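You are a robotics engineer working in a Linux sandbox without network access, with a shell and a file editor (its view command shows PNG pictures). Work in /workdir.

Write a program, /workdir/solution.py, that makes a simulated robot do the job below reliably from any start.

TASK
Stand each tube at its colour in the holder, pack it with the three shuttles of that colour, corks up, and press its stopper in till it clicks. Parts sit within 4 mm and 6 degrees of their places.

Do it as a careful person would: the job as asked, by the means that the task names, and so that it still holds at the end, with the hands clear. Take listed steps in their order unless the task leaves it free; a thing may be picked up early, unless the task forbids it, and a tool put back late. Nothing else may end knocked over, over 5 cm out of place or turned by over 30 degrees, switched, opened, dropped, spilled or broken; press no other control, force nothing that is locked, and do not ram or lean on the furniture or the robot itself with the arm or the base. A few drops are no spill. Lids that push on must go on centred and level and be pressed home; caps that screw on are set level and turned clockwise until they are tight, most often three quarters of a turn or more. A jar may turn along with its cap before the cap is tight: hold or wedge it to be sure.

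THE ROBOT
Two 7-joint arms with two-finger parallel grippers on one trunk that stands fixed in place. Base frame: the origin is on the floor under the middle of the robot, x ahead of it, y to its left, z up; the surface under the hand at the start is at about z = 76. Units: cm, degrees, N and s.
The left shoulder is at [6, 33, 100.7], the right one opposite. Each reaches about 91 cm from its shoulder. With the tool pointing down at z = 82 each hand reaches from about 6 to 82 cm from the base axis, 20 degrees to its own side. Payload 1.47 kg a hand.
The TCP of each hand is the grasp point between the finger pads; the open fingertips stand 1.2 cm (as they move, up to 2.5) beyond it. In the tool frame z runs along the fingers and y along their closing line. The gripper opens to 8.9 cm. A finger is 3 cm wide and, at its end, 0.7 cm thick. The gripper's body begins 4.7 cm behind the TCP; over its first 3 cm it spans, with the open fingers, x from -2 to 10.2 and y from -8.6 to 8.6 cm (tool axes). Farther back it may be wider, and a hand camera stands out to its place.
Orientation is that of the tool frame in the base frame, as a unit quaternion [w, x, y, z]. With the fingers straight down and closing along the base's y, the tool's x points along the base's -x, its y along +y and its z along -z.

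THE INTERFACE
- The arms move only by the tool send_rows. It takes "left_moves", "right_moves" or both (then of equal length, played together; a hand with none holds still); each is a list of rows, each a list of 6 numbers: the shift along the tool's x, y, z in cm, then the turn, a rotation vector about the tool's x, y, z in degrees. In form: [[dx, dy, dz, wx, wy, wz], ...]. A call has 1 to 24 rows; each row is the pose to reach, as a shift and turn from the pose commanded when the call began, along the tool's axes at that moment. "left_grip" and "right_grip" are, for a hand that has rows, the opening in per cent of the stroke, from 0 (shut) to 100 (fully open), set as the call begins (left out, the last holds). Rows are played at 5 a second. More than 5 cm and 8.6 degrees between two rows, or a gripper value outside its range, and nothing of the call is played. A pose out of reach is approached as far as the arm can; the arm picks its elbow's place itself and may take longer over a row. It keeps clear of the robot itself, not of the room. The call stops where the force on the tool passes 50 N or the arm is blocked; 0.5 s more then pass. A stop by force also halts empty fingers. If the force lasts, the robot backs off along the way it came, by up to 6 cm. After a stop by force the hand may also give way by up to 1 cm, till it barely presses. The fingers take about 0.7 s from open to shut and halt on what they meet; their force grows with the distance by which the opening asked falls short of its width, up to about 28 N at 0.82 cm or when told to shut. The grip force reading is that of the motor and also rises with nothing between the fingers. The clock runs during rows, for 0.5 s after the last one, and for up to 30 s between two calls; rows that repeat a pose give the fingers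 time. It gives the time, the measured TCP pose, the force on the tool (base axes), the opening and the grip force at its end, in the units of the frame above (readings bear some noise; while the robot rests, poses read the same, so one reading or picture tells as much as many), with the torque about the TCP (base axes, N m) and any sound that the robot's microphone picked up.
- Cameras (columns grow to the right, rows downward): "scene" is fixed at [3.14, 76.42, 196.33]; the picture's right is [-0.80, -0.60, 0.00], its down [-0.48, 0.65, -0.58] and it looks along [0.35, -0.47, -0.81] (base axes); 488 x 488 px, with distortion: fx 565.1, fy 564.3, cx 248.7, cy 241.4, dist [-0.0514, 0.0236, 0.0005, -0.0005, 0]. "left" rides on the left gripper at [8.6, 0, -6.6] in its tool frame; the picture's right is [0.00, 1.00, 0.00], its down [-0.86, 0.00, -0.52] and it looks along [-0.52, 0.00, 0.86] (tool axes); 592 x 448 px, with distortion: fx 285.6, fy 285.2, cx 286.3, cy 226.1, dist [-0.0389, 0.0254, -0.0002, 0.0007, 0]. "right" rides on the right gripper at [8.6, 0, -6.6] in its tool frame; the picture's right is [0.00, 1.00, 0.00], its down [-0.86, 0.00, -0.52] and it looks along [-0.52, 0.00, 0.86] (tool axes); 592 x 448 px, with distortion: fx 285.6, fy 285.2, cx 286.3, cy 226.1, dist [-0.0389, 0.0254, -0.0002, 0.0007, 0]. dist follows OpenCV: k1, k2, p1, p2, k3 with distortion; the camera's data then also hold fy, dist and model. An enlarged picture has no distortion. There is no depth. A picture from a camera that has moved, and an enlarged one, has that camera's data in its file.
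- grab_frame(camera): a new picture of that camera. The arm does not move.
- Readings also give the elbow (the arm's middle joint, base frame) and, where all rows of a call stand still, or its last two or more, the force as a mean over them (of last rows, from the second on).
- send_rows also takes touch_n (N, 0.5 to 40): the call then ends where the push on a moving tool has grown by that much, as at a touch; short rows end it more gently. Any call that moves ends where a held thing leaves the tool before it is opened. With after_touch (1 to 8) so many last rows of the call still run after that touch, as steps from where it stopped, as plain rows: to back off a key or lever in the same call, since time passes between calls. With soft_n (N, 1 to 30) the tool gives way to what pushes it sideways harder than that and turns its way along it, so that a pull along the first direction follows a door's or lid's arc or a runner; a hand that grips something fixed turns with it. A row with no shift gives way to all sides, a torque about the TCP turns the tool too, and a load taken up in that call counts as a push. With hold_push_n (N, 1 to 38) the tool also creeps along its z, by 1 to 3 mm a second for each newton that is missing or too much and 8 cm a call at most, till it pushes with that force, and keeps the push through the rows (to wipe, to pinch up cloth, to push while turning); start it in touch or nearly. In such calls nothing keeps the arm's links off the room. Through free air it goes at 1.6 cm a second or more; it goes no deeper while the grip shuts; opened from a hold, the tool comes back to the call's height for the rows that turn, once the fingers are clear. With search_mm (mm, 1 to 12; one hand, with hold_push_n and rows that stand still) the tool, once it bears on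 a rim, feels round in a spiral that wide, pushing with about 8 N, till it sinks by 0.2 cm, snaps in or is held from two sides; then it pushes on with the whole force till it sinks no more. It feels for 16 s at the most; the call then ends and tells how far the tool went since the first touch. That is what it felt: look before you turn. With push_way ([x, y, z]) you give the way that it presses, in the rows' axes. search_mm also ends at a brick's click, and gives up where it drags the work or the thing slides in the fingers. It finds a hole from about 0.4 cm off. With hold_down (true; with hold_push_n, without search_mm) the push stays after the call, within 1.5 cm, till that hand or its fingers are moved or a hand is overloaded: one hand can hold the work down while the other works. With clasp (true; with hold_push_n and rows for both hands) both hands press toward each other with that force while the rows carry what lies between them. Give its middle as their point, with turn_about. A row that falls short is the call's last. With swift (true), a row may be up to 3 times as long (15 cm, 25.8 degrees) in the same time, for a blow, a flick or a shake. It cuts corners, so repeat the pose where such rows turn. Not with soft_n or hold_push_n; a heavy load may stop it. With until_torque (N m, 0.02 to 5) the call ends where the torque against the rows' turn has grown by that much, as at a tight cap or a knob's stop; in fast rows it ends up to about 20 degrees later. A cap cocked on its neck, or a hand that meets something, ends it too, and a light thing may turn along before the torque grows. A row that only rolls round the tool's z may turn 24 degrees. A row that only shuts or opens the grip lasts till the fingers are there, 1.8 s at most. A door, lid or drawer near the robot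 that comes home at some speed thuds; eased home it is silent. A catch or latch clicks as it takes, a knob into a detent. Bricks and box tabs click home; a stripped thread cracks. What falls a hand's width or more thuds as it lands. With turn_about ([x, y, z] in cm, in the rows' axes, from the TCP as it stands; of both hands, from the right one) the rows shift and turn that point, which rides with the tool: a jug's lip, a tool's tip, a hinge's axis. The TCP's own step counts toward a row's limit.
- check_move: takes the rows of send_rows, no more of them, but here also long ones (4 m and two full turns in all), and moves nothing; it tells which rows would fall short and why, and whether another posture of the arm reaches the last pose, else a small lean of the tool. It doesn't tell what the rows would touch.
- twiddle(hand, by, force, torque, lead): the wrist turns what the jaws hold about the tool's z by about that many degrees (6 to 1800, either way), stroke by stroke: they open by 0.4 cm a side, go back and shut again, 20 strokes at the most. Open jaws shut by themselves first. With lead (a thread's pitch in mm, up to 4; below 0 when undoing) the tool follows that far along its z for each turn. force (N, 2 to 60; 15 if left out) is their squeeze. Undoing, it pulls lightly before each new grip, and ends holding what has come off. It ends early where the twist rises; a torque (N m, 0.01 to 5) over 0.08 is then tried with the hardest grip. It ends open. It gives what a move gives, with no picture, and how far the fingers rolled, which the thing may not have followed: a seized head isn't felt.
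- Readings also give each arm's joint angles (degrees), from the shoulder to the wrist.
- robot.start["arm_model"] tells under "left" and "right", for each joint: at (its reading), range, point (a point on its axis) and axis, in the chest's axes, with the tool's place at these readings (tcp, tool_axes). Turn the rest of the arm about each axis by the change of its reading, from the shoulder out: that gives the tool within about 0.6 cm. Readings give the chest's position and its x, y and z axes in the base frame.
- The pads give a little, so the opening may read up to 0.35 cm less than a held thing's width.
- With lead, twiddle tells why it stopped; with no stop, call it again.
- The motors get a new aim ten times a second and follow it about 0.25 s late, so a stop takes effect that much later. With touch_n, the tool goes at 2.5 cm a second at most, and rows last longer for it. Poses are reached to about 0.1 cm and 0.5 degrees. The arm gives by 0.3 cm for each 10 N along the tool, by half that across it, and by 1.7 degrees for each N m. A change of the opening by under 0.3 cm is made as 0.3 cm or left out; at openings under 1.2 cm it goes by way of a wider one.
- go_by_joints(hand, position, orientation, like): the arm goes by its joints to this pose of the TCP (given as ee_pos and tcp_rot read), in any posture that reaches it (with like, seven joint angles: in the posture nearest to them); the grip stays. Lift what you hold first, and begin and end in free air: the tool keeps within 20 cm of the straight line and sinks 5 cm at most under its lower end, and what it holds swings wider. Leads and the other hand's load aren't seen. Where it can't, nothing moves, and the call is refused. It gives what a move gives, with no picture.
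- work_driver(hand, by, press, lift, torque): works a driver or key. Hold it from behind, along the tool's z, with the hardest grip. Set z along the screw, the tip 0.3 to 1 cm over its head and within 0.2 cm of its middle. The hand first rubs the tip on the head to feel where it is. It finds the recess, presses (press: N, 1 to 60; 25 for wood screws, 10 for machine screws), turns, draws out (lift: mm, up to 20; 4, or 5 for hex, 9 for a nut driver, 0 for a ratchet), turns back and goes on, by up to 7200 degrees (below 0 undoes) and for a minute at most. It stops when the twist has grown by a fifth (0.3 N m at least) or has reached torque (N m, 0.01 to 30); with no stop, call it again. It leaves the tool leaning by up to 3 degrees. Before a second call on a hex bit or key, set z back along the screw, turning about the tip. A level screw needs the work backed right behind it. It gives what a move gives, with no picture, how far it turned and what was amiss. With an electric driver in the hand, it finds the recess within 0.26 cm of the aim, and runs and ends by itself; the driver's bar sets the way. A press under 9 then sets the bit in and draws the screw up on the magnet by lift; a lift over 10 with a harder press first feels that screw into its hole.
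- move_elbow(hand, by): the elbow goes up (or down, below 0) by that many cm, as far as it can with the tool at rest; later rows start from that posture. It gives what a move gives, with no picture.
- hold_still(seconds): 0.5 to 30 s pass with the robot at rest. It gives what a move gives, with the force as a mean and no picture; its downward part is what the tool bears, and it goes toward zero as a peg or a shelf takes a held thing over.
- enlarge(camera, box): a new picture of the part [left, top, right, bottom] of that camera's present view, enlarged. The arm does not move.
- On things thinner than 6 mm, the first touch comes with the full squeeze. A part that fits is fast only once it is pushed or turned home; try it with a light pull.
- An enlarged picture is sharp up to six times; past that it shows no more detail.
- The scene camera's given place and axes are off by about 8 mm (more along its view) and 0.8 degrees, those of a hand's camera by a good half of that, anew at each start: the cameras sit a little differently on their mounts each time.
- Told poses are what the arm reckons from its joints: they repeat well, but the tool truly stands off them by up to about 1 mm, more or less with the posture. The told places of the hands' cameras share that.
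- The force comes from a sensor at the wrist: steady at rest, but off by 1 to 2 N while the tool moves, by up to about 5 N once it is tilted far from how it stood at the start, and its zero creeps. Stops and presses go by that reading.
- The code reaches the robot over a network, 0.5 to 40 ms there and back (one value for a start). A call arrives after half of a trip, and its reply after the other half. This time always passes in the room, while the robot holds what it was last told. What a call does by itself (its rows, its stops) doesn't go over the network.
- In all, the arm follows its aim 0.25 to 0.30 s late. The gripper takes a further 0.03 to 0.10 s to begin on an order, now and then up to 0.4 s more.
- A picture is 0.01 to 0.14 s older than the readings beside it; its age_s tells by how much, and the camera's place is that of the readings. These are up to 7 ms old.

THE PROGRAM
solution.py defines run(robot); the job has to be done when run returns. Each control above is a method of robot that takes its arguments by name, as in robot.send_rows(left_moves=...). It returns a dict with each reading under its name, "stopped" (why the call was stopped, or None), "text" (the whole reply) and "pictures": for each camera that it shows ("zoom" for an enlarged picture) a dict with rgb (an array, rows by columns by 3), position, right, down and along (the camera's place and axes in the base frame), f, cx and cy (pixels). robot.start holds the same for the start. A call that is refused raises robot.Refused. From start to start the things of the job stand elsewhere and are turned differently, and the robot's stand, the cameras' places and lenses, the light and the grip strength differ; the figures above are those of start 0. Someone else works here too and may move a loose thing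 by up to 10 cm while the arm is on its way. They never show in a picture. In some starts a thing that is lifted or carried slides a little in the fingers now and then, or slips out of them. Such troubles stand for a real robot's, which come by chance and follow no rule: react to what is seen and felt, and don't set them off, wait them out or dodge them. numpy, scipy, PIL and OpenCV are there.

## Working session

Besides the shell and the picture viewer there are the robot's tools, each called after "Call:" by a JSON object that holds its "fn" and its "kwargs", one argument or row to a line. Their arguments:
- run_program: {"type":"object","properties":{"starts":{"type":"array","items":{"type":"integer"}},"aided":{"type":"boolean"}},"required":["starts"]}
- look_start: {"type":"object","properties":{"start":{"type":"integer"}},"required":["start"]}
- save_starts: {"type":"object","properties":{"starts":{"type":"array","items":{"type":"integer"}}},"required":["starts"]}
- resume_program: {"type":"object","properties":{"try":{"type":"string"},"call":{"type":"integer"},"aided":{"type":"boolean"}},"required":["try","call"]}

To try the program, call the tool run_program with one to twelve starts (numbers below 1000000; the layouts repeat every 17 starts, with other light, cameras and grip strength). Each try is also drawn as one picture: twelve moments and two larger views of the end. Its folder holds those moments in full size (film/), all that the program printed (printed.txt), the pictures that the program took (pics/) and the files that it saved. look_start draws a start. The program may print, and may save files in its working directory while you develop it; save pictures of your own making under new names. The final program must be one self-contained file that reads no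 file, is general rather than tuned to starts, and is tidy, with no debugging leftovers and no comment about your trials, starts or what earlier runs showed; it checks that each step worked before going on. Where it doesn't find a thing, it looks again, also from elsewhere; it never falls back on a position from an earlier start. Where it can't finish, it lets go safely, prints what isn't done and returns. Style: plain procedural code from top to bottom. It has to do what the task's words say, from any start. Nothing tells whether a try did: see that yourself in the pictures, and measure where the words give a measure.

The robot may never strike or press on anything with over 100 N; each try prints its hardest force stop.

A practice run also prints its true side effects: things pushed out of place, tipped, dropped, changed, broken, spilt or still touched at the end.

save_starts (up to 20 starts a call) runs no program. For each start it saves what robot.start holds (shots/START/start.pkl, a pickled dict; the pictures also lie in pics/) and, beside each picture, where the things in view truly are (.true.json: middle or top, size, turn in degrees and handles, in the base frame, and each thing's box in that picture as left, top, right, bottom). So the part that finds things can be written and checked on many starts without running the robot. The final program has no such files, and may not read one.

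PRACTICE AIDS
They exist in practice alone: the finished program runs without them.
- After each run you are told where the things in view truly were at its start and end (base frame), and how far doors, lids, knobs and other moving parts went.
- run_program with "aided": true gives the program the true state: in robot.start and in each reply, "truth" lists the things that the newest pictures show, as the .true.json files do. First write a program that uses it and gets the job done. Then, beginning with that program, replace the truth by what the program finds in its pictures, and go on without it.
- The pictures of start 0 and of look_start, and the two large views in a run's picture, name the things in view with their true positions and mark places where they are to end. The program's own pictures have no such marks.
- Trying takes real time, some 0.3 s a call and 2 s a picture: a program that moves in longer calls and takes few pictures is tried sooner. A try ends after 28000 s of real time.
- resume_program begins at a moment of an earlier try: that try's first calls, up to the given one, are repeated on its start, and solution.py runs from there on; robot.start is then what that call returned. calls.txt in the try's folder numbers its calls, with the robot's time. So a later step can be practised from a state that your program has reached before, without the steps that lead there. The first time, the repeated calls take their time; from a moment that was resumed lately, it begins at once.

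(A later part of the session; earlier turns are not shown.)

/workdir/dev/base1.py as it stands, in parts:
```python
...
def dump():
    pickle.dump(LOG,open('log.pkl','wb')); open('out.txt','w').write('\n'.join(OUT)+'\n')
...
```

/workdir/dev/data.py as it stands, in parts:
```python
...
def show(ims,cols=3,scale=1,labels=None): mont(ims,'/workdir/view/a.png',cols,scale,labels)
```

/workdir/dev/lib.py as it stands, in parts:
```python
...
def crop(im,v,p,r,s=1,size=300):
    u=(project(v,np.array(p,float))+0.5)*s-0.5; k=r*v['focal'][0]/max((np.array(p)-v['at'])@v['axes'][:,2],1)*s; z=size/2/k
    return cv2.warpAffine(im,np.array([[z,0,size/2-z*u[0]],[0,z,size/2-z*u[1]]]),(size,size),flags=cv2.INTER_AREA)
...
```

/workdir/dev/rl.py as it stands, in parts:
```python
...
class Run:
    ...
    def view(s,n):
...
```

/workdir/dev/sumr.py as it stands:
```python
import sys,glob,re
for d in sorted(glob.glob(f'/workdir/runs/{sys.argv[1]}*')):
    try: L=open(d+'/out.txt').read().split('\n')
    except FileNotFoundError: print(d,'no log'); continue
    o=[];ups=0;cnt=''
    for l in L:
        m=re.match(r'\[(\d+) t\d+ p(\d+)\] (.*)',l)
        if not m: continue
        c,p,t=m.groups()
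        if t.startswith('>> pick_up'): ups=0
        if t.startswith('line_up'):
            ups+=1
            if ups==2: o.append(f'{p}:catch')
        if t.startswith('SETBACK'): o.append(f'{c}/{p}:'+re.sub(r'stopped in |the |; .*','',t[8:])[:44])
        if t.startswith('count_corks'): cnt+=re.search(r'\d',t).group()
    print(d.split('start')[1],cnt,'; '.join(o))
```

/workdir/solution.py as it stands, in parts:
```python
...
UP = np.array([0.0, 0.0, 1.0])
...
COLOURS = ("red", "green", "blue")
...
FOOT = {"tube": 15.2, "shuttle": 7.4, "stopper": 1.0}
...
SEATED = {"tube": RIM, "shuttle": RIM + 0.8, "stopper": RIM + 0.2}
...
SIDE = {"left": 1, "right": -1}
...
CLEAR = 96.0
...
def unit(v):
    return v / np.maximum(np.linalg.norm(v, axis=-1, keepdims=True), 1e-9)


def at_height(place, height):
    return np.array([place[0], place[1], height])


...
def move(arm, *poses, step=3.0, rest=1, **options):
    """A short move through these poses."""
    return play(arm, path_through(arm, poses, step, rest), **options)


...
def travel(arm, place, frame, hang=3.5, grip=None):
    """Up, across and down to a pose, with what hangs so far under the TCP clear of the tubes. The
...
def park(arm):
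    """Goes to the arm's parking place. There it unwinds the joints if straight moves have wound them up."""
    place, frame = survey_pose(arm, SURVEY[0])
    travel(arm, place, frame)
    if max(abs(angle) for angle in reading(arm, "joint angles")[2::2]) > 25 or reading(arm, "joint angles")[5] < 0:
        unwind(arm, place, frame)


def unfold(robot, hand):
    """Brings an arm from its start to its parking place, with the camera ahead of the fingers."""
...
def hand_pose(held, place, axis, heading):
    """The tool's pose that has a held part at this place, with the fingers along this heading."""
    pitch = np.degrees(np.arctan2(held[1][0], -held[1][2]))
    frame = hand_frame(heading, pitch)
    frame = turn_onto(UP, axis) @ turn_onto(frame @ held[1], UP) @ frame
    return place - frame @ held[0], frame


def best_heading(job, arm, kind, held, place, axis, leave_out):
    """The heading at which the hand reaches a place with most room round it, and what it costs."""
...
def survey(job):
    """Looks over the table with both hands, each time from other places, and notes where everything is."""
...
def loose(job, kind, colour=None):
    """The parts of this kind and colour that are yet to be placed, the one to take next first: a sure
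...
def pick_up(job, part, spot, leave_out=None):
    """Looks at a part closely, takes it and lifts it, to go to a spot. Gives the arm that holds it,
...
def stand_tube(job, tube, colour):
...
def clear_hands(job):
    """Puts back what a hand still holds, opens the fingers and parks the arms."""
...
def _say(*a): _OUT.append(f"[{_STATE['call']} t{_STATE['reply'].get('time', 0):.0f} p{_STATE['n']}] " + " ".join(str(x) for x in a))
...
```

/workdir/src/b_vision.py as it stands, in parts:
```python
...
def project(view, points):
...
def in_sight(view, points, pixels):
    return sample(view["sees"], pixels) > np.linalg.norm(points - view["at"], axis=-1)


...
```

Call:
{"fn": "run_program", "kwargs": {
  "starts": [131,132,133,134,135,136,137,138,139,140,141,145],
  "aided": true
}}

```text
start 131: the program ran to its end; ended at 853 s after 638 calls; force stops 0; side effects: none; picture: runs/017_start131/film.png
truly, at the start (base frame, cm): tube holder middle [60.7, 9.5, 77.8], turned -8.0 degrees; short green tube middle [63.9, 35.4, 84.4], turned -93.0 degrees; green-band shuttle middle [55.5, -6.5, 81.1], turned 92.0 degrees; green-band shuttle middle [60.9, -23.0, 81.1], turned -19.0 degrees; green-band shuttle middle [71.3, -13.8, 81.1], turned 92.0 degrees; short blue tube middle [64.9, 54.4, 84.4], turned -93.0 degrees; blue-band shuttle middle [55.7, -14.3, 81.1], turned 92.0 degrees; blue-band shuttle middle [63.3, -6.2, 81.1], turned 92.0 degrees; blue-band shuttle middle [71.6, -27.1, 80.9], turned -134.0 degrees; short red tube middle [64.4, 44.9, 84.4], turned -93.0 degrees; red-band shuttle middle [50.4, -23.6, 80.9], turned 52.0 degrees; red-band shuttle middle [63.5, -14.0, 81.1], turned 92.0 degrees; red-band shuttle middle [71.1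, -6.0, 81.1], turned 92.0 degrees; white tube stopper middle [56.2, 54.9, 78.0], turned 87.0 degrees; white tube stopper middle [55.7, 45.4, 78.0], turned 87.0 degrees; white tube stopper middle [50.2, 35.7, 77.8], turned 105.0 degrees
truly, at the end (base frame, cm): tube holder middle [60.8, 9.5, 77.8], turned -8.0 degrees; short green tube middle [51.4, 10.8, 84.8], turned -121.0 degrees; green-band shuttle middle [51.5, 10.7, 81.9], turned 97.0 degrees; green-band shuttle middle [51.5, 10.7, 84.4], turned 27.0 degrees; short blue tube middle [60.8, 9.4, 84.8], turned -142.0 degrees; blue-band shuttle middle [60.7, 9.5, 84.4], turned 87.0 degrees; short red tube middle [70.2, 8.2, 84.8], turned -162.0 degrees; white tube stopper middle [60.8, 9.4, 92.9], turned 4.0 degrees; white tube stopper middle [51.4, 10.8, 92.9], turned 13.0 degrees; white tube stopper middle [70.2, 8.2, 92.9], turned 46.0 degrees; tube board middle [60.1, 45.1, 76.4], turned -93.0 degrees
["the shuttle isn't between the fingers"]

start 132: the program ran to its end; ended at 926 s after 690 calls; force stops 0; side effects: none; picture: runs/017_start132/film.png
truly, at the start (base frame, cm): tube holder middle [58.4, 13.0, 77.8], turned -153.0 degrees; short green tube middle [64.7, 38.5, 84.4], turned -86.0 degrees; green-band shuttle middle [55.7, -7.6, 81.1], turned 91.0 degrees; green-band shuttle middle [63.9, -23.0, 81.1], turned 91.0 degrees; green-band shuttle middle [71.5, -15.0, 81.1], turned 91.0 degrees; short blue tube middle [63.5, 57.5, 84.4], turned -86.0 degrees; blue-band shuttle middle [53.4, -16.1, 81.1], turned 12.0 degrees; blue-band shuttle middle [63.5, -7.4, 81.1], turned 91.0 degrees; blue-band shuttle middle [73.2, -23.8, 81.1], turned -171.0 degrees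; short red tube middle [64.1, 48.0, 84.4], turned -86.0 degrees; red-band shuttle middle [55.1, -27.0, 81.1], turned -164.0 degrees; red-band shuttle middle [63.7, -15.2, 81.1], turned 91.0 degrees; red-band shuttle middle [71.3, -7.2, 81.1], turned 91.0 degrees; white tube stopper middle [54.9, 56.9, 78.0], turned 94.0 degrees; white tube stopper middle [50.7, 47.0, 77.9], turned -60.0 degrees; white tube stopper middle [55.0, 35.3, 78.0], turned -81.0 degrees
truly, at the end (base frame, cm): tube holder middle [58.4, 12.9, 77.8], turned -153.0 degrees; short green tube middle [66.9, 17.3, 84.8], turned -107.0 degrees; green-band shuttle middle [66.8, 17.3, 86.9], turned 88.0 degrees; short blue tube middle [58.5, 12.9, 84.8], turned -130.0 degrees; blue-band shuttle middle [58.5, 12.9, 81.9], turned 56.0 degrees; blue-band shuttle middle [58.5, 13.0, 84.4], turned 86.0 degrees; blue-band shuttle middle [58.5, 12.9, 86.9], turned -137.0 degrees; short red tube middle [50.0, 8.5, 84.8], turned -153.0 degrees; red-band shuttle middle [50.0, 8.6, 81.9], turned -92.0 degrees; red-band shuttle middle [50.0, 8.6, 84.4], turned 152.0 degrees; red-band shuttle middle [50.1, 8.6, 86.9], turned 88.0 degrees; white tube stopper middle [66.9, 17.3, 92.9], turned 29.0 degrees; white tube stopper middle [50.0, 8.5, 92.9], turned 154.0 degrees; white tube stopper middle [58.5, 12.9, 92.9], turned -140.0 degrees; tube board middle [59.8, 47.7, 76.4], turned -86.0 degrees
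["the shuttle isn't between the fingers", 'stopped in row 5 (left hand): the held t']

start 133: the program ran to its end; ended at 868 s after 667 calls; force stops 0; side effects: none; picture: runs/017_start133/film.png
truly, at the start (base frame, cm): tube holder middle [56.5, 9.8, 77.8], turned 122.0 degrees; short green tube middle [59.3, 32.6, 84.4], turned -88.0 degrees; green-band shuttle middle [51.2, -12.2, 81.1], turned 93.0 degrees; green-band shuttle middle [59.9, -32.7, 80.9], turned 8.0 degrees; green-band shuttle middle [67.1, -19.3, 81.1], turned 93.0 degrees; short blue tube middle [57.4, 54.9, 84.4], turned 49.0 degrees; blue-band shuttle middle [51.5, -20.0, 81.1], turned 93.0 degrees; blue-band shuttle middle [59.0, -11.8, 81.1], turned 93.0 degrees; blue-band shuttle middle [71.4, -28.9, 80.9], turned -43.0 degrees; short red tube middle [58.9, 42.1, 84.4], turned -88.0 degrees; red-band shuttle middle [51.9, -27.8, 81.1], turned 93.0 degrees; red-band shuttle middle [59.3, -19.6, 81.1], turned 93.0 degrees; red-band shuttle middle [66.7, -11.5, 81.1], turned 93.0 degrees; white tube stopper middle [46.2, 52.8, 78.0], turned 40.0 degrees; white tube stopper middle [50.2, 41.8, 78.0], turned 92.0 degrees; white tube stopper middle [47.8, 30.9, 78.0], turned 10.0 degrees
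truly, at the end (base frame, cm): tube holder middle [56.5, 9.8, 77.8], turned 122.0 degrees; short green tube middle [61.5, 1.7, 84.8], turned -117.0 degrees; green-band shuttle middle [61.6, 1.7, 84.4], turned 51.0 degrees; short blue tube middle [56.5, 9.9, 84.8], turned 2.0 degrees; blue-band shuttle middle [56.5, 9.8, 81.9], turned 152.0 degrees; blue-band shuttle middle [56.5, 10.0, 84.4], turned 141.0 degrees; short red tube middle [51.4, 17.8, 84.8], turned -142.0 degrees; red-band shuttle middle [51.3, 17.9, 81.9], turned 145.0 degrees; red-band shuttle middle [51.4, 17.8, 84.4], turned 97.0 degrees; white tube stopper middle [51.4, 17.8, 92.9], turned -31.0 degrees; white tube stopper middle [56.5, 9.9, 92.9], turned 20.0 degrees; white tube stopper middle [61.5, 1.7, 92.9], turned -51.0 degrees; tube board middle [54.6, 42.0, 76.4], turned -88.0 degrees; shuttle board middle [59.3, -19.6, 76.4], turned -87.0 degrees
["the shuttle isn't between the fingers"]

start 134: the program ran to its end; ended at 884 s after 642 calls; force stops 0; side effects: none; picture: runs/017_start134/film.png
truly, at the start (base frame, cm): tube holder middle [65.5, 1.1, 77.8], turned 35.0 degrees; short green tube middle [68.8, 23.7, 84.4], turned -94.0 degrees; green-band shuttle middle [55.9, -17.9, 80.8], turned -151.0 degrees; green-band shuttle middle [68.8, -37.3, 81.1], turned 91.0 degrees; green-band shuttle middle [76.4, -29.4, 81.1], turned 91.0 degrees; short blue tube middle [70.1, 42.7, 84.4], turned -94.0 degrees; blue-band shuttle middle [59.9, -27.5, 81.1], turned -83.0 degrees; blue-band shuttle middle [68.5, -21.7, 81.1], turned 91.0 degrees; blue-band shuttle middle [80.1, -41.9, 80.8], turned 30.0 degrees; short red tube middle [66.6, 32.8, 84.4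], turned 168.0 degrees; red-band shuttle middle [61.0, -37.4, 81.1], turned 91.0 degrees; red-band shuttle middle [68.6, -29.5, 81.1], turned 91.0 degrees; red-band shuttle middle [76.3, -21.6, 81.1], turned 91.0 degrees; white tube stopper middle [61.4, 43.3, 78.0], turned 86.0 degrees; white tube stopper middle [57.5, 33.0, 78.0], turned 91.0 degrees; white tube stopper middle [60.1, 24.3, 78.0], turned 86.0 degrees
truly, at the end (base frame, cm): tube holder middle [65.5, 1.1, 77.8], turned 35.0 degrees; short green tube middle [57.7, -4.4, 84.8], turned -122.0 degrees; short blue tube middle [65.5, 1.0, 84.8], turned -130.0 degrees; short red tube middle [73.3, 6.5, 84.8], turned 169.0 degrees; white tube stopper middle [65.5, 1.0, 92.9], turned 13.0 degrees; white tube stopper middle [73.3, 6.5, 92.9], turned 29.0 degrees; white tube stopper middle [57.7, -4.4, 92.9], turned 23.0 degrees; tube board middle [65.1, 33.5, 76.4], turned -94.0 degrees; shuttle board middle [68.6, -29.5, 76.4], turned -89.0 degrees
["the shuttle isn't where it was"]

start 135: the program ran to its end; ended at 808 s after 617 calls; force stops 0; side effects: none; picture: runs/017_start135/film.png
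truly, at the start (base frame, cm): tube holder middle [62.3, 2.6, 77.8], turned 171.0 degrees; short green tube middle [68.7, 20.9, 84.4], turned -88.0 degrees; green-band shuttle middle [60.2, -21.7, 81.1], turned 90.0 degrees; green-band shuttle middle [67.5, -39.7, 81.1], turned -160.0 degrees; green-band shuttle middle [75.8, -29.5, 81.1], turned 90.0 degrees; short blue tube middle [69.0, 43.0, 84.4], turned 109.0 degrees; blue-band shuttle middle [60.2, -29.5, 81.1], turned 90.0 degrees; blue-band shuttle middle [68.0, -21.7, 81.1], turned 90.0 degrees; blue-band shuttle middle [75.8, -37.3, 81.1], turned 90.0 degrees; short red tube middle [68.4, 30.4, 84.4], turned -88.0 degrees; red-band shuttle middle [56.5, -42.4, 80.8], turned 50.0 degrees; red-band shuttle middle [68.0, -29.5, 81.1], turned 90.0 degrees; red-band shuttle middle [80.0, -19.9, 80.9], turned 76.0 degrees; white tube stopper middle [59.4, 39.6, 78.0], turned 92.0 degrees; white tube stopper middle [59.7, 30.1, 78.0], turned 92.0 degrees; white tube stopper middle [57.7, 20.3, 78.0], turned -2.0 degrees
truly, at the end (base frame, cm): tube holder middle [62.3, 2.6, 77.8], turned 171.0 degrees; short green tube middle [71.7, 1.2, 84.8], turned -127.0 degrees; green-band shuttle middle [71.7, 1.0, 81.9], turned 78.0 degrees; short blue tube middle [62.2, 2.6, 84.8], turned 72.0 degrees; short red tube middle [52.9, 4.2, 84.8], turned -155.0 degrees; white tube stopper middle [71.7, 1.2, 92.9], turned 22.0 degrees; white tube stopper middle [62.2, 2.6, 92.9], turned 30.0 degrees; white tube stopper middle [52.9, 4.2, 92.9], turned -55.0 degrees; tube board middle [64.1, 30.2, 76.4], turned -88.0 degrees; shuttle board middle [68.0, -29.5, 76.4], turned -90.0 degrees
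[]

start 136: the program ran to its end; ended at 749 s after 582 calls; force stops 0; side effects: none; picture: runs/017_start136/film.png
truly, at the start (base frame, cm): tube holder middle [54.4, 13.9, 77.8], turned 166.0 degrees; short green tube middle [58.8, 31.8, 84.4], turned -88.0 degrees; green-band shuttle middle [51.8, -11.7, 81.1], turned 86.0 degrees; green-band shuttle middle [58.6, -27.8, 81.1], turned 86.0 degrees; green-band shuttle middle [66.9, -20.5, 81.1], turned 86.0 degrees; short blue tube middle [58.1, 54.5, 84.4], turned 178.0 degrees; blue-band shuttle middle [51.3, -19.5, 81.1], turned 86.0 degrees; blue-band shuttle middle [59.6, -12.2, 81.1], turned 86.0 degrees; blue-band shuttle middle [66.6, -30.1, 81.1], turned 99.0 degrees; short red tube middle [58.5, 41.3, 84.4], turned -88.0 degrees; red-band shuttle middle [46.0, -30.1, 80.8], turned 112.0 degrees; red-band shuttle middle [59.1, -20.0, 81.1], turned 86.0 degrees; red-band shuttle middle [67.4, -12.7, 81.1], turned 86.0 degrees; white tube stopper middle [46.1, 55.5, 77.9], turned 176.0 degrees; white tube stopper middle [49.8, 41.0, 78.0], turned 92.0 degrees; white tube stopper middle [47.0, 28.3, 78.0], turned -107.0 degrees
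truly, at the end (base frame, cm): tube holder middle [54.4, 13.9, 77.8], turned 166.0 degrees; short green tube middle [63.6, 11.8, 84.8], turned -105.0 degrees; green-band shuttle middle [63.7, 11.7, 81.9], turned 88.0 degrees; green-band shuttle middle [63.6, 11.8, 84.4], turned 144.0 degrees; short blue tube middle [54.4, 14.0, 84.8], turned 134.0 degrees; blue-band shuttle middle [54.4, 14.1, 81.9], turned 89.0 degrees; blue-band shuttle middle [54.3, 14.1, 84.4], turned 95.0 degrees; short red tube middle [45.2, 16.2, 84.8], turned -146.0 degrees; red-band shuttle middle [45.2, 16.2, 81.9], turned -142.0 degrees; red-band shuttle middle [45.2, 16.2, 84.4], turned 154.0 degrees; red-band shuttle middle [45.2, 16.1, 86.9], turned 96.0 degrees; white tube stopper middle [45.2, 16.2, 92.9], turned 147.0 degrees; white tube stopper middle [54.4, 14.0, 92.9], turned 24.0 degrees; white tube stopper middle [63.6, 11.8, 92.9], turned -132.0 degrees; tube board middle [54.2, 41.2, 76.4], turned -88.0 degrees; shuttle board middle [59.1, -20.0, 76.4], turned -94.0 degrees
[]

start 137: the program ran to its end; ended at 832 s after 637 calls; force stops 0; side effects: none; picture: runs/017_start137/film.png
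truly, at the start (base frame, cm): tube holder middle [59.1, 1.7, 77.8], turned 168.0 degrees; short green tube middle [63.8, 28.4, 84.4], turned -88.0 degrees; green-band shuttle middle [55.2, -14.3, 81.1], turned 6.0 degrees; green-band shuttle middle [64.6, -32.4, 81.1], turned 93.0 degrees; green-band shuttle middle [72.0, -24.2, 81.1], turned 93.0 degrees; short blue tube middle [63.1, 47.4, 84.4], turned -88.0 degrees; blue-band shuttle middle [56.5, -28.1, 81.1], turned 4.0 degrees; blue-band shuttle middle [63.6, -13.1, 81.1], turned 3.0 degrees; blue-band shuttle middle [73.3, -37.5, 80.9], turned 63.0 degrees; short red tube middle [63.4, 37.9, 84.4], turned -88.0 degrees; red-band shuttle middle [53.1, -36.5, 80.8], turned 88.0 degrees; red-band shuttle middle [64.2, -24.6, 81.1], turned 93.0 degrees; red-band shuttle middle [74.4, -13.5, 80.9], turned 100.0 degrees; white tube stopper middle [50.8, 50.7, 78.0], turned -162.0 degrees; white tube stopper middle [54.8, 37.6, 78.0], turned 92.0 degrees; white tube stopper middle [53.7, 25.4, 78.0], turned -57.0 degrees
truly, at the end (base frame, cm): tube holder middle [59.1, 1.7, 77.8], turned 168.0 degrees; short green tube middle [68.5, -0.2, 84.8], turned -123.0 degrees; green-band shuttle middle [68.5, -0.2, 81.9], turned -23.0 degrees; short blue tube middle [59.0, 1.7, 84.8], turned -133.0 degrees; blue-band shuttle middle [59.0, 1.7, 84.4], turned 44.0 degrees; short red tube middle [49.8, 3.7, 84.8], turned -157.0 degrees; white tube stopper middle [49.8, 3.7, 92.9], turned 119.0 degrees; white tube stopper middle [59.0, 1.7, 92.9], turned 18.0 degrees; white tube stopper middle [68.5, -0.2, 92.9], turned -110.0 degrees; tube board middle [59.1, 37.7, 76.4], turned -88.0 degrees; shuttle board middle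 [64.2, -24.6, 76.4], turned -87.0 degrees
["the shuttle isn't where it was"]

start 138: the program ran to its end; ended at 768 s after 607 calls; force stops 0; side effects: none; picture: runs/017_start138/film.png
truly, at the start (base frame, cm): tube holder middle [65.9, -0.8, 77.8], turned 85.0 degrees; short green tube middle [68.1, 22.2, 84.4], turned -90.0 degrees; green-band shuttle middle [60.2, -21.7, 81.1], turned 90.0 degrees; green-band shuttle middle [68.0, -37.3, 81.1], turned 90.0 degrees; green-band shuttle middle [75.8, -29.5, 81.1], turned 90.0 degrees; short blue tube middle [68.3, 41.2, 84.4], turned -90.0 degrees; blue-band shuttle middle [60.2, -29.5, 81.1], turned 90.0 degrees; blue-band shuttle middle [68.0, -21.7, 81.1], turned 90.0 degrees; blue-band shuttle middle [79.8, -39.5, 80.9], turned -157.0 degrees; short red tube middle [68.2, 31.7, 84.4], turned -90.0 degrees; red-band shuttle middle [60.2, -37.3, 81.1], turned 90.0 degrees; red-band shuttle middle [68.0, -29.5, 81.1], turned 90.0 degrees; red-band shuttle middle [75.8, -21.7, 81.1], turned 90.0 degrees; white tube stopper middle [58.6, 45.9, 77.9], turned -17.0 degrees; white tube stopper middle [59.5, 31.7, 78.0], turned 90.0 degrees; white tube stopper middle [55.6, 20.7, 78.0], turned -64.0 degrees
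truly, at the end (base frame, cm): tube holder middle [65.9, -0.8, 77.8], turned 85.0 degrees; short green tube middle [65.2, -10.3, 84.8], turned -140.0 degrees; green-band shuttle middle [65.2, -10.4, 81.9], turned 69.0 degrees; short blue tube middle [66.0, -0.8, 84.8], turned -152.0 degrees; short red tube middle [66.7, 8.8, 84.8], turned -140.0 degrees; white tube stopper middle [65.2, -10.3, 92.9], turned -54.0 degrees; white tube stopper middle [66.0, -0.8, 92.9], turned 25.0 degrees; white tube stopper middle [66.7, 8.8, 92.9], turned -107.0 degrees; tube board middle [63.9, 31.7, 76.4], turned -90.0 degrees; shuttle board middle [68.0, -29.5, 76.4], turned -90.0 degrees
[]

start 139: the program ran to its end; ended at 771 s after 601 calls; force stops 0; side effects: none; picture: runs/017_start139/film.png
truly, at the start (base frame, cm): tube holder middle [65.2, 3.8, 77.8], turned 175.0 degrees; short green tube middle [69.2, 21.3, 84.4], turned -90.0 degrees; green-band shuttle middle [60.1, -23.3, 81.1], turned 92.0 degrees; green-band shuttle middle [68.5, -38.5, 81.1], turned 92.0 degrees; green-band shuttle middle [76.0, -30.5, 81.1], turned 92.0 degrees; short blue tube middle [69.0, 40.3, 84.4], turned -90.0 degrees; blue-band shuttle middle [60.4, -31.0, 81.1], turned 92.0 degrees; blue-band shuttle middle [67.9, -23.0, 81.1], turned 92.0 degrees; blue-band shuttle middle [76.3, -38.3, 81.1], turned 92.0 degrees; short red tube middle [69.1, 30.8, 84.4], turned -90.0 degrees; red-band shuttle middle [55.6, -40.6, 80.9], turned 61.0 degrees; red-band shuttle middle [68.2, -30.8, 81.1], turned 92.0 degrees; red-band shuttle middle [75.7, -22.7, 81.1], turned 92.0 degrees; white tube stopper middle [56.0, 41.9, 78.0], turned -4.0 degrees; white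 tube stopper middle [60.4, 30.7, 78.0], turned 90.0 degrees; white tube stopper middle [58.8, 21.2, 78.0], turned 16.0 degrees
truly, at the end (base frame, cm): tube holder middle [65.2, 3.8, 77.8], turned 175.0 degrees; short green tube middle [74.7, 3.0, 84.8], turned -126.0 degrees; green-band shuttle middle [74.6, 3.1, 81.9], turned 131.0 degrees; short blue tube middle [65.3, 3.8, 84.8], turned -122.0 degrees; short red tube middle [55.7, 4.7, 84.8], turned -152.0 degrees; white tube stopper middle [55.7, 4.7, 92.9], turned -79.0 degrees; white tube stopper middle [65.3, 3.8, 92.9], turned 30.0 degrees; white tube stopper middle [74.7, 3.0, 92.9], turned -19.0 degrees; tube board middle [64.8, 30.8, 76.4], turned -90.0 degrees; shuttle board middle [68.2, -30.8, 76.4], turned -88.0 degrees
[]

start 140: the program ran to its end; ended at 886 s after 621 calls; force stops 0; side effects: none; picture: runs/017_start140/film.png
truly, at the start (base frame, cm): tube holder middle [52.8, 1.4, 77.8], turned 163.0 degrees; short green tube middle [59.7, 21.1, 84.4], turned -87.0 degrees; green-band shuttle middle [46.1, -20.0, 80.9], turned 131.0 degrees; green-band shuttle middle [58.9, -37.2, 81.1], turned 88.0 degrees; green-band shuttle middle [66.9, -29.6, 81.1], turned 88.0 degrees; short blue tube middle [58.7, 40.1, 84.4], turned -87.0 degrees; blue-band shuttle middle [50.6, -32.8, 81.1], turned 5.0 degrees; blue-band shuttle middle [59.4, -21.6, 81.1], turned 88.0 degrees; blue-band shuttle middle [66.7, -37.4, 81.1], turned 88.0 degrees; short red tube middle [59.2, 30.6, 84.4], turned -87.0 degrees; red-band shuttle middle [49.0, -41.6, 80.9], turned -14.0 degrees; red-band shuttle middle [59.1, -29.4, 81.1], turned 88.0 degrees; red-band shuttle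 middle [68.5, -21.8, 81.1], turned 175.0 degrees; white tube stopper middle [45.6, 41.2, 78.0], turned -83.0 degrees; white tube stopper middle [50.5, 30.2, 78.0], turned 93.0 degrees; white tube stopper middle [48.0, 18.5, 78.0], turned 37.0 degrees
truly, at the end (base frame, cm): tube holder middle [52.8, 1.4, 77.8], turned 163.0 degrees; short green tube middle [72.1, 6.2, 79.5], turned 1.0 degrees; green-band shuttle middle [46.1, -20.0, 80.9], turned 131.0 degrees; green-band shuttle middle [58.9, -37.2, 81.1], turned 88.0 degrees; green-band shuttle middle [66.9, -29.6, 81.1], turned 88.0 degrees; short blue tube middle [52.9, 1.5, 84.8], turned -128.0 degrees; short red tube middle [43.8, 4.2, 84.8], turned -159.0 degrees; white tube stopper middle [43.8, 4.2, 92.9], turned -168.0 degrees; white tube stopper middle [50.5, 30.2, 78.0], turned 93.0 degrees; white tube stopper middle [52.9, 1.5, 92.9], turned -1.0 degrees; tube board middle [54.9, 30.4, 76.4], turned -87.0 degrees; shuttle board middle [59.1, -29.4, 76.4], turned -92.0 degrees
not done: the green tube isn't in the holder, holds 0 of 3 shuttles and isn't closed
['stopped in row 4 (left hand): the held t']

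start 141: the program ran to its end; ended at 734 s after 576 calls; force stops 0; side effects: none; picture: runs/017_start141/film.png
truly, at the start (base frame, cm): tube holder middle [53.1, 3.0, 77.8], turned -6.0 degrees; short green tube middle [57.6, 21.5, 84.4], turned -7.0 degrees; green-band shuttle middle [50.6, -20.6, 81.1], turned 88.0 degrees; green-band shuttle middle [57.8, -36.4, 81.1], turned 88.0 degrees; green-band shuttle middle [65.9, -28.9, 81.1], turned 88.0 degrees; short blue tube middle [58.8, 41.0, 84.4], turned -90.0 degrees; blue-band shuttle middle [50.3, -28.4, 81.1], turned 88.0 degrees; blue-band shuttle middle [58.4, -20.8, 81.1], turned 88.0 degrees; blue-band shuttle middle [67.3, -42.1, 80.8], turned 35.0 degrees; short red tube middle [58.8, 31.5, 84.4], turned -90.0 degrees; red-band shuttle middle [49.3, -39.7, 81.1], turned 76.0 degrees; red-band shuttle middle [58.1, -28.6, 81.1], turned 88.0 degrees; red-band shuttle middle [66.2, -21.1, 81.1], turned 88.0 degrees; white tube stopper middle [49.1, 45.4, 78.0], turned 133.0 degrees; white tube stopper middle [50.1, 31.5, 78.0], turned 90.0 degrees; white tube stopper middle [47.5, 18.5, 78.0], turned 109.0 degrees
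truly, at the end (base frame, cm): tube holder middle [53.2, 3.0, 77.8], turned -6.0 degrees; short green tube middle [43.7, 4.0, 84.8], turned -33.0 degrees; green-band shuttle middle [43.8, 4.0, 81.9], turned 135.0 degrees; short blue tube middle [53.2, 3.1, 84.8], turned -131.0 degrees; blue-band shuttle middle [53.2, 3.2, 81.9], turned 143.0 degrees; blue-band shuttle middle [53.3, 3.2, 84.4], turned 80.0 degrees; short red tube middle [62.6, 2.0, 84.8], turned -153.0 degrees; red-band shuttle middle [62.6, 2.1, 81.9], turned 129.0 degrees; red-band shuttle middle [62.5, 2.1, 84.4], turned 133.0 degrees; red-band shuttle middle [62.6, 2.0, 86.9], turned 138.0 degrees; white tube stopper middle [43.7, 4.0, 92.9], turned 78.0 degrees; white tube stopper middle [53.2, 3.1, 92.9], turned 37.0 degrees; white tube stopper middle [62.6, 2.0, 92.9], turned 76.0 degrees; tube board middle [54.5, 31.5, 76.4], turned -90.0 degrees; shuttle board middle [58.1, -28.6, 76.4], turned -92.0 degrees
[]

start 145: the program ran to its end; ended at 883 s after 665 calls; force stops 0; side effects: none; picture: runs/017_start145/film.png
truly, at the start (base frame, cm): tube holder middle [63.3, 15.2, 77.8], turned -151.0 degrees; short green tube middle [68.5, 36.6, 84.4], turned -91.0 degrees; green-band shuttle middle [60.4, -5.0, 81.1], turned 7.0 degrees; green-band shuttle middle [68.0, -22.3, 81.1], turned 90.0 degrees; green-band shuttle middle [75.8, -14.5, 81.1], turned 90.0 degrees; short blue tube middle [68.8, 55.6, 84.4], turned -91.0 degrees; blue-band shuttle middle [58.5, -15.9, 81.1], turned -32.0 degrees; blue-band shuttle middle [68.0, -6.7, 81.1], turned 90.0 degrees; blue-band shuttle middle [78.5, -26.9, 80.8], turned 100.0 degrees; short red tube middle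 [68.6, 46.1, 84.4], turned -91.0 degrees; red-band shuttle middle [56.5, -26.1, 80.8], turned 32.0 degrees; red-band shuttle middle [68.0, -14.5, 81.1], turned 90.0 degrees; red-band shuttle middle [79.2, -1.8, 80.8], turned 91.0 degrees; white tube stopper middle [60.1, 55.7, 78.0], turned 89.0 degrees; white tube stopper middle [59.9, 46.2, 78.0], turned 89.0 degrees; white tube stopper middle [59.8, 36.7, 78.0], turned 89.0 degrees
truly, at the end (base frame, cm): tube holder middle [63.3, 15.2, 77.8], turned -151.0 degrees; short green tube middle [71.7, 19.8, 84.8], turned -106.0 degrees; green-band shuttle middle [71.7, 19.7, 84.4], turned 145.0 degrees; short blue tube middle [63.2, 15.1, 84.8], turned -117.0 degrees; blue-band shuttle middle [63.2, 15.1, 84.4], turned 88.0 degrees; blue-band shuttle middle [63.2, 15.0, 86.9], turned 138.0 degrees; short red tube middle [54.9, 10.5, 84.8], turned -152.0 degrees; red-band shuttle middle [54.9, 10.4, 81.9], turned 64.0 degrees; red-band shuttle middle [55.0, 10.4, 84.4], turned 83.0 degrees; red-band shuttle middle [54.9, 10.5, 86.9], turned 120.0 degrees; white tube stopper middle [71.7, 19.8, 92.9], turned 32.0 degrees; white tube stopper middle [54.9, 10.5, 92.9], turned 24.0 degrees; white tube stopper middle [63.2, 15.1, 92.9], turned 31.0 degrees; tube board middle [64.3, 46.1, 76.4], turned -91.0 degrees
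["the stopper isn't between the fingers"]
```

```bash
cd /workdir/dev && python3 sumr.py 017; cat > slips.py <<'E'
from rl import *
for d in sorted(glob.glob(f'/workdir/runs/{sys.argv[1]}*')):
    try: r=Run(os.path.basename(d))
    except Exception as e: continue
    L=[l for l in r.log if 'now' in l and 'time' in l['now']]
    for i,l in enumerate(L):
        s=l['now'].get('stopped') or ''
        if 'left the tool' in s:
            h='left' if 'left hand' in s else 'right'
            j=max(k for k in range(i) if 'pick_up' in L[k]['stack'] and 'squeeze' in L[k]['stack'])
            print(os.path.basename(d),l['call'],h,'dt %.1f'%(l['now']['time']-L[j]['now']['time']),'from',np.round(L[j]['now'][h+'_ee_pos']),'w',L[j]['now'][h+'_opening'],'at',np.round(l['now'][h+'_ee_pos']),l['stack'][-5:-1],l['now'][h+'_opening'])
E
python3 slips.py 017; python3 - <<'E'
from rl import *
r=Run('017_start140')
ns=[n for n,s in r.shots.items() if 'survey' in s['stack']][10:20]
print(ns)
for t in r.shots[ns[3]]['now']['truth']:
    if 'tube' in t['name']: print(t)
ims=[]
for n in ns:
    v=r.view(n); p=np.array([72.1,6.2,79.5])
    if in_sight(v,p[None],project(v,p[None]))[0]: ims.append(crop(v['rgb'],v,p,14,1,300))
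show(ims,4,1)
E
```

```text
131 000202333 396/92:shuttle isn't between fingers
132 010222333 363/84:shuttle isn't between fingers; 528/121:row 5 (left hand): held thing left tool
133 001222333 319/78:shuttle isn't between fingers; 121:catch
134 111222333 289/67:shuttle isn't where it was
135 010222333 92:catch
136 111222333 
137 100222333 148/35:shuttle isn't where it was
138 000222333 92:catch
139 011222333 
140 002233 95/22:row 4 (left hand): held thing left tool
141 001222333 
145 100222333 92:catch; 459/105:stopper isn't between fingers
017_start132 528 left dt 2.7 from [50. 47. 81.] w 2.35 at [ 50.  47. 100.] ['lower_in', 'line_up', 'travel', 'glide'] 0.0
017_start140 95 left dt 3.9 from [60. 21. 91.] w 6.83 at [ 59.   8. 110.] ['lower_in', 'line_up', 'travel', 'glide'] 6.51
[23, 24, 25, 26, 27, 28, 29, 30, 31, 32]
{'name': 'tube holder', 'centre': [52.8, 1.4, 77.8], 'size': [28.5, 10.0, 3.6], 'yaw': 163.0, 'tilt': 0, 'foot_top_z': [76.0, 79.6]}
{'name': 'short green tube', 'centre': [72.1, 6.2, 79.5], 'size': [7.0, 7.0, 15.2], 'yaw': 1.0, 'tilt': 90, 'foot_top_z': [74.6, 84.4]}
{'name': 'short blue tube', 'centre': [58.7, 40.1, 84.4], 'size': [7.0, 7.0, 15.2], 'yaw': -87.0, 'tilt': 0, 'foot_top_z': [76.8, 92.0]}
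{'name': 'short red tube', 'centre': [43.8, 4.1, 84.8], 'size': [7.0, 7.0, 15.2], 'yaw': -159.0, 'tilt': 0, 'foot_top_z': [77.2, 92.4]}
{'name': 'white tube stopper', 'centre': [45.6, 41.2, 78.0], 'size': [7.0, 7.0, 2.5], 'yaw': -83.0, 'tilt': 15, 'foot_top_z': [75.8, 80.1]}
{'name': 'white tube stopper', 'centre': [50.5, 30.2, 78.0], 'size': [7.0, 7.0, 2.5], 'yaw': 93.0, 'tilt': 0, 'foot_top_z': [76.8, 79.3]}
{'name': 'white tube stopper', 'centre': [48.0, 18.5, 78.0], 'size': [7.0, 7.0, 2.5], 'yaw': 37.0, 'tilt': 0, 'foot_top_z': [76.8, 79.3]}
```

View /workdir/view/a.png

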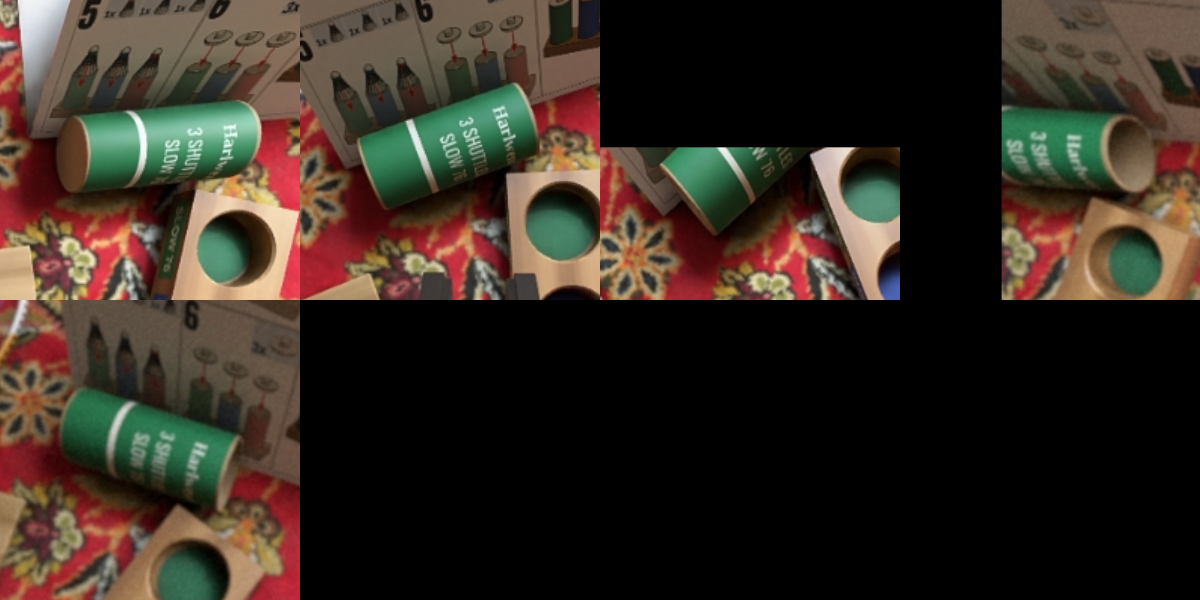

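```bash
cd /workdir && cp -r src src_v4
cat > dev/build.sh <<'E'
#!/bin/bash
cd /workdir/src
if [ "$1" = final ]; then cat [a-y]_*.py > ../solution.py; else cat [a-z]_*.py ${1:+../dev/x_$1.py} > ../solution.py; fi
python3 -m py_compile ../solution.py && wc -l ../solution.py
E
cat > dev/x_drop.py <<'E'

# ---- test scenario: let parts go on the way, then survey
def _fake_slip(job, rng, part, goal, leave_out):
    arm = pick_up(job, part, goal, leave_out)
    kind = part["kind"]; pose = arm["held"]["pose"]
    heading = best_heading(job, arm, kind, pose, at_height(goal, SEATED[kind]), UP, leave_out)[1]
    tcp, frame = hand_pose(pose, at_height(goal, CLEAR) + FOOT[kind] * UP, UP, heading)
    ahead = unit(frame[:, 0] * [1, 1, 0])
    end = tcp + 6 * np.cross(ahead, UP) * -SIDE[arm["hand"]] - 7 * ahead
    start = at_height(arm["aim"][0], end[2]); corner = np.array([min(start[0], end[0]), end[1] if start[0] < end[0] else start[1], end[2]])
    corner = np.array([min(start[0], end[0]), start[1] if start[0] > end[0] else end[1], end[2]])
    u = rng.uniform(0.25, 1.0)
    a, b, u = (start, corner, u / 0.35) if u < 0.35 else (corner, end, (u - 0.35) / 0.65)
    at = a + u * (b - a)
    travel(arm, at, frame, hang=end[2] - CLEAR)
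    move(arm, (at + 8 * unit(b - a + [0, 0.01, 0]), frame), step=4.5, grip=100)
    arm["held"] = None; _say("DROPPED", kind, at.round(1)); park(arm)
def _run(robot):
    job = dict(arms=[unfold(robot, hand) for hand in SIDE], surveys=0, sockets={}, parts=[], misses=[], stood={}, packed=dict.fromkeys(COLOURS, 0), closed=set())
    rng = np.random.default_rng(int(robot.start["pictures"]["left"]["rgb"].sum()))
    survey(job)
    tubes = rng.random() < 0.5
    first = rng.integers(2)
    for i, colour in enumerate(COLOURS):
        try:
            if tubes and i >= first: _fake_slip(job, rng, loose(job, "tube", colour)[0], job["sockets"][colour], None)
            else: stand_tube(job, loose(job, "tube", colour)[0], colour)
        except (Setback, IndexError): clear_hands(job)
    for colour in COLOURS * (1 if tubes else 2):
        try: _fake_slip(job, rng, loose(job, "shuttle", colour)[0], job["sockets"][colour], job["stood"].get(colour))
        except (Setback, IndexError): clear_hands(job)
    job["arms_saved"] = [{k: v for k, v in a.items() if k not in ("robot", "reply")} for a in job["arms"]]
    pickle.dump({k: v for k, v in job.items() if k != "arms"}, open("job.pkl", "wb")); _say("SAVED")
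    survey(job)
E
dev/build.sh drop
```

```text
1150 ../solution.py
```

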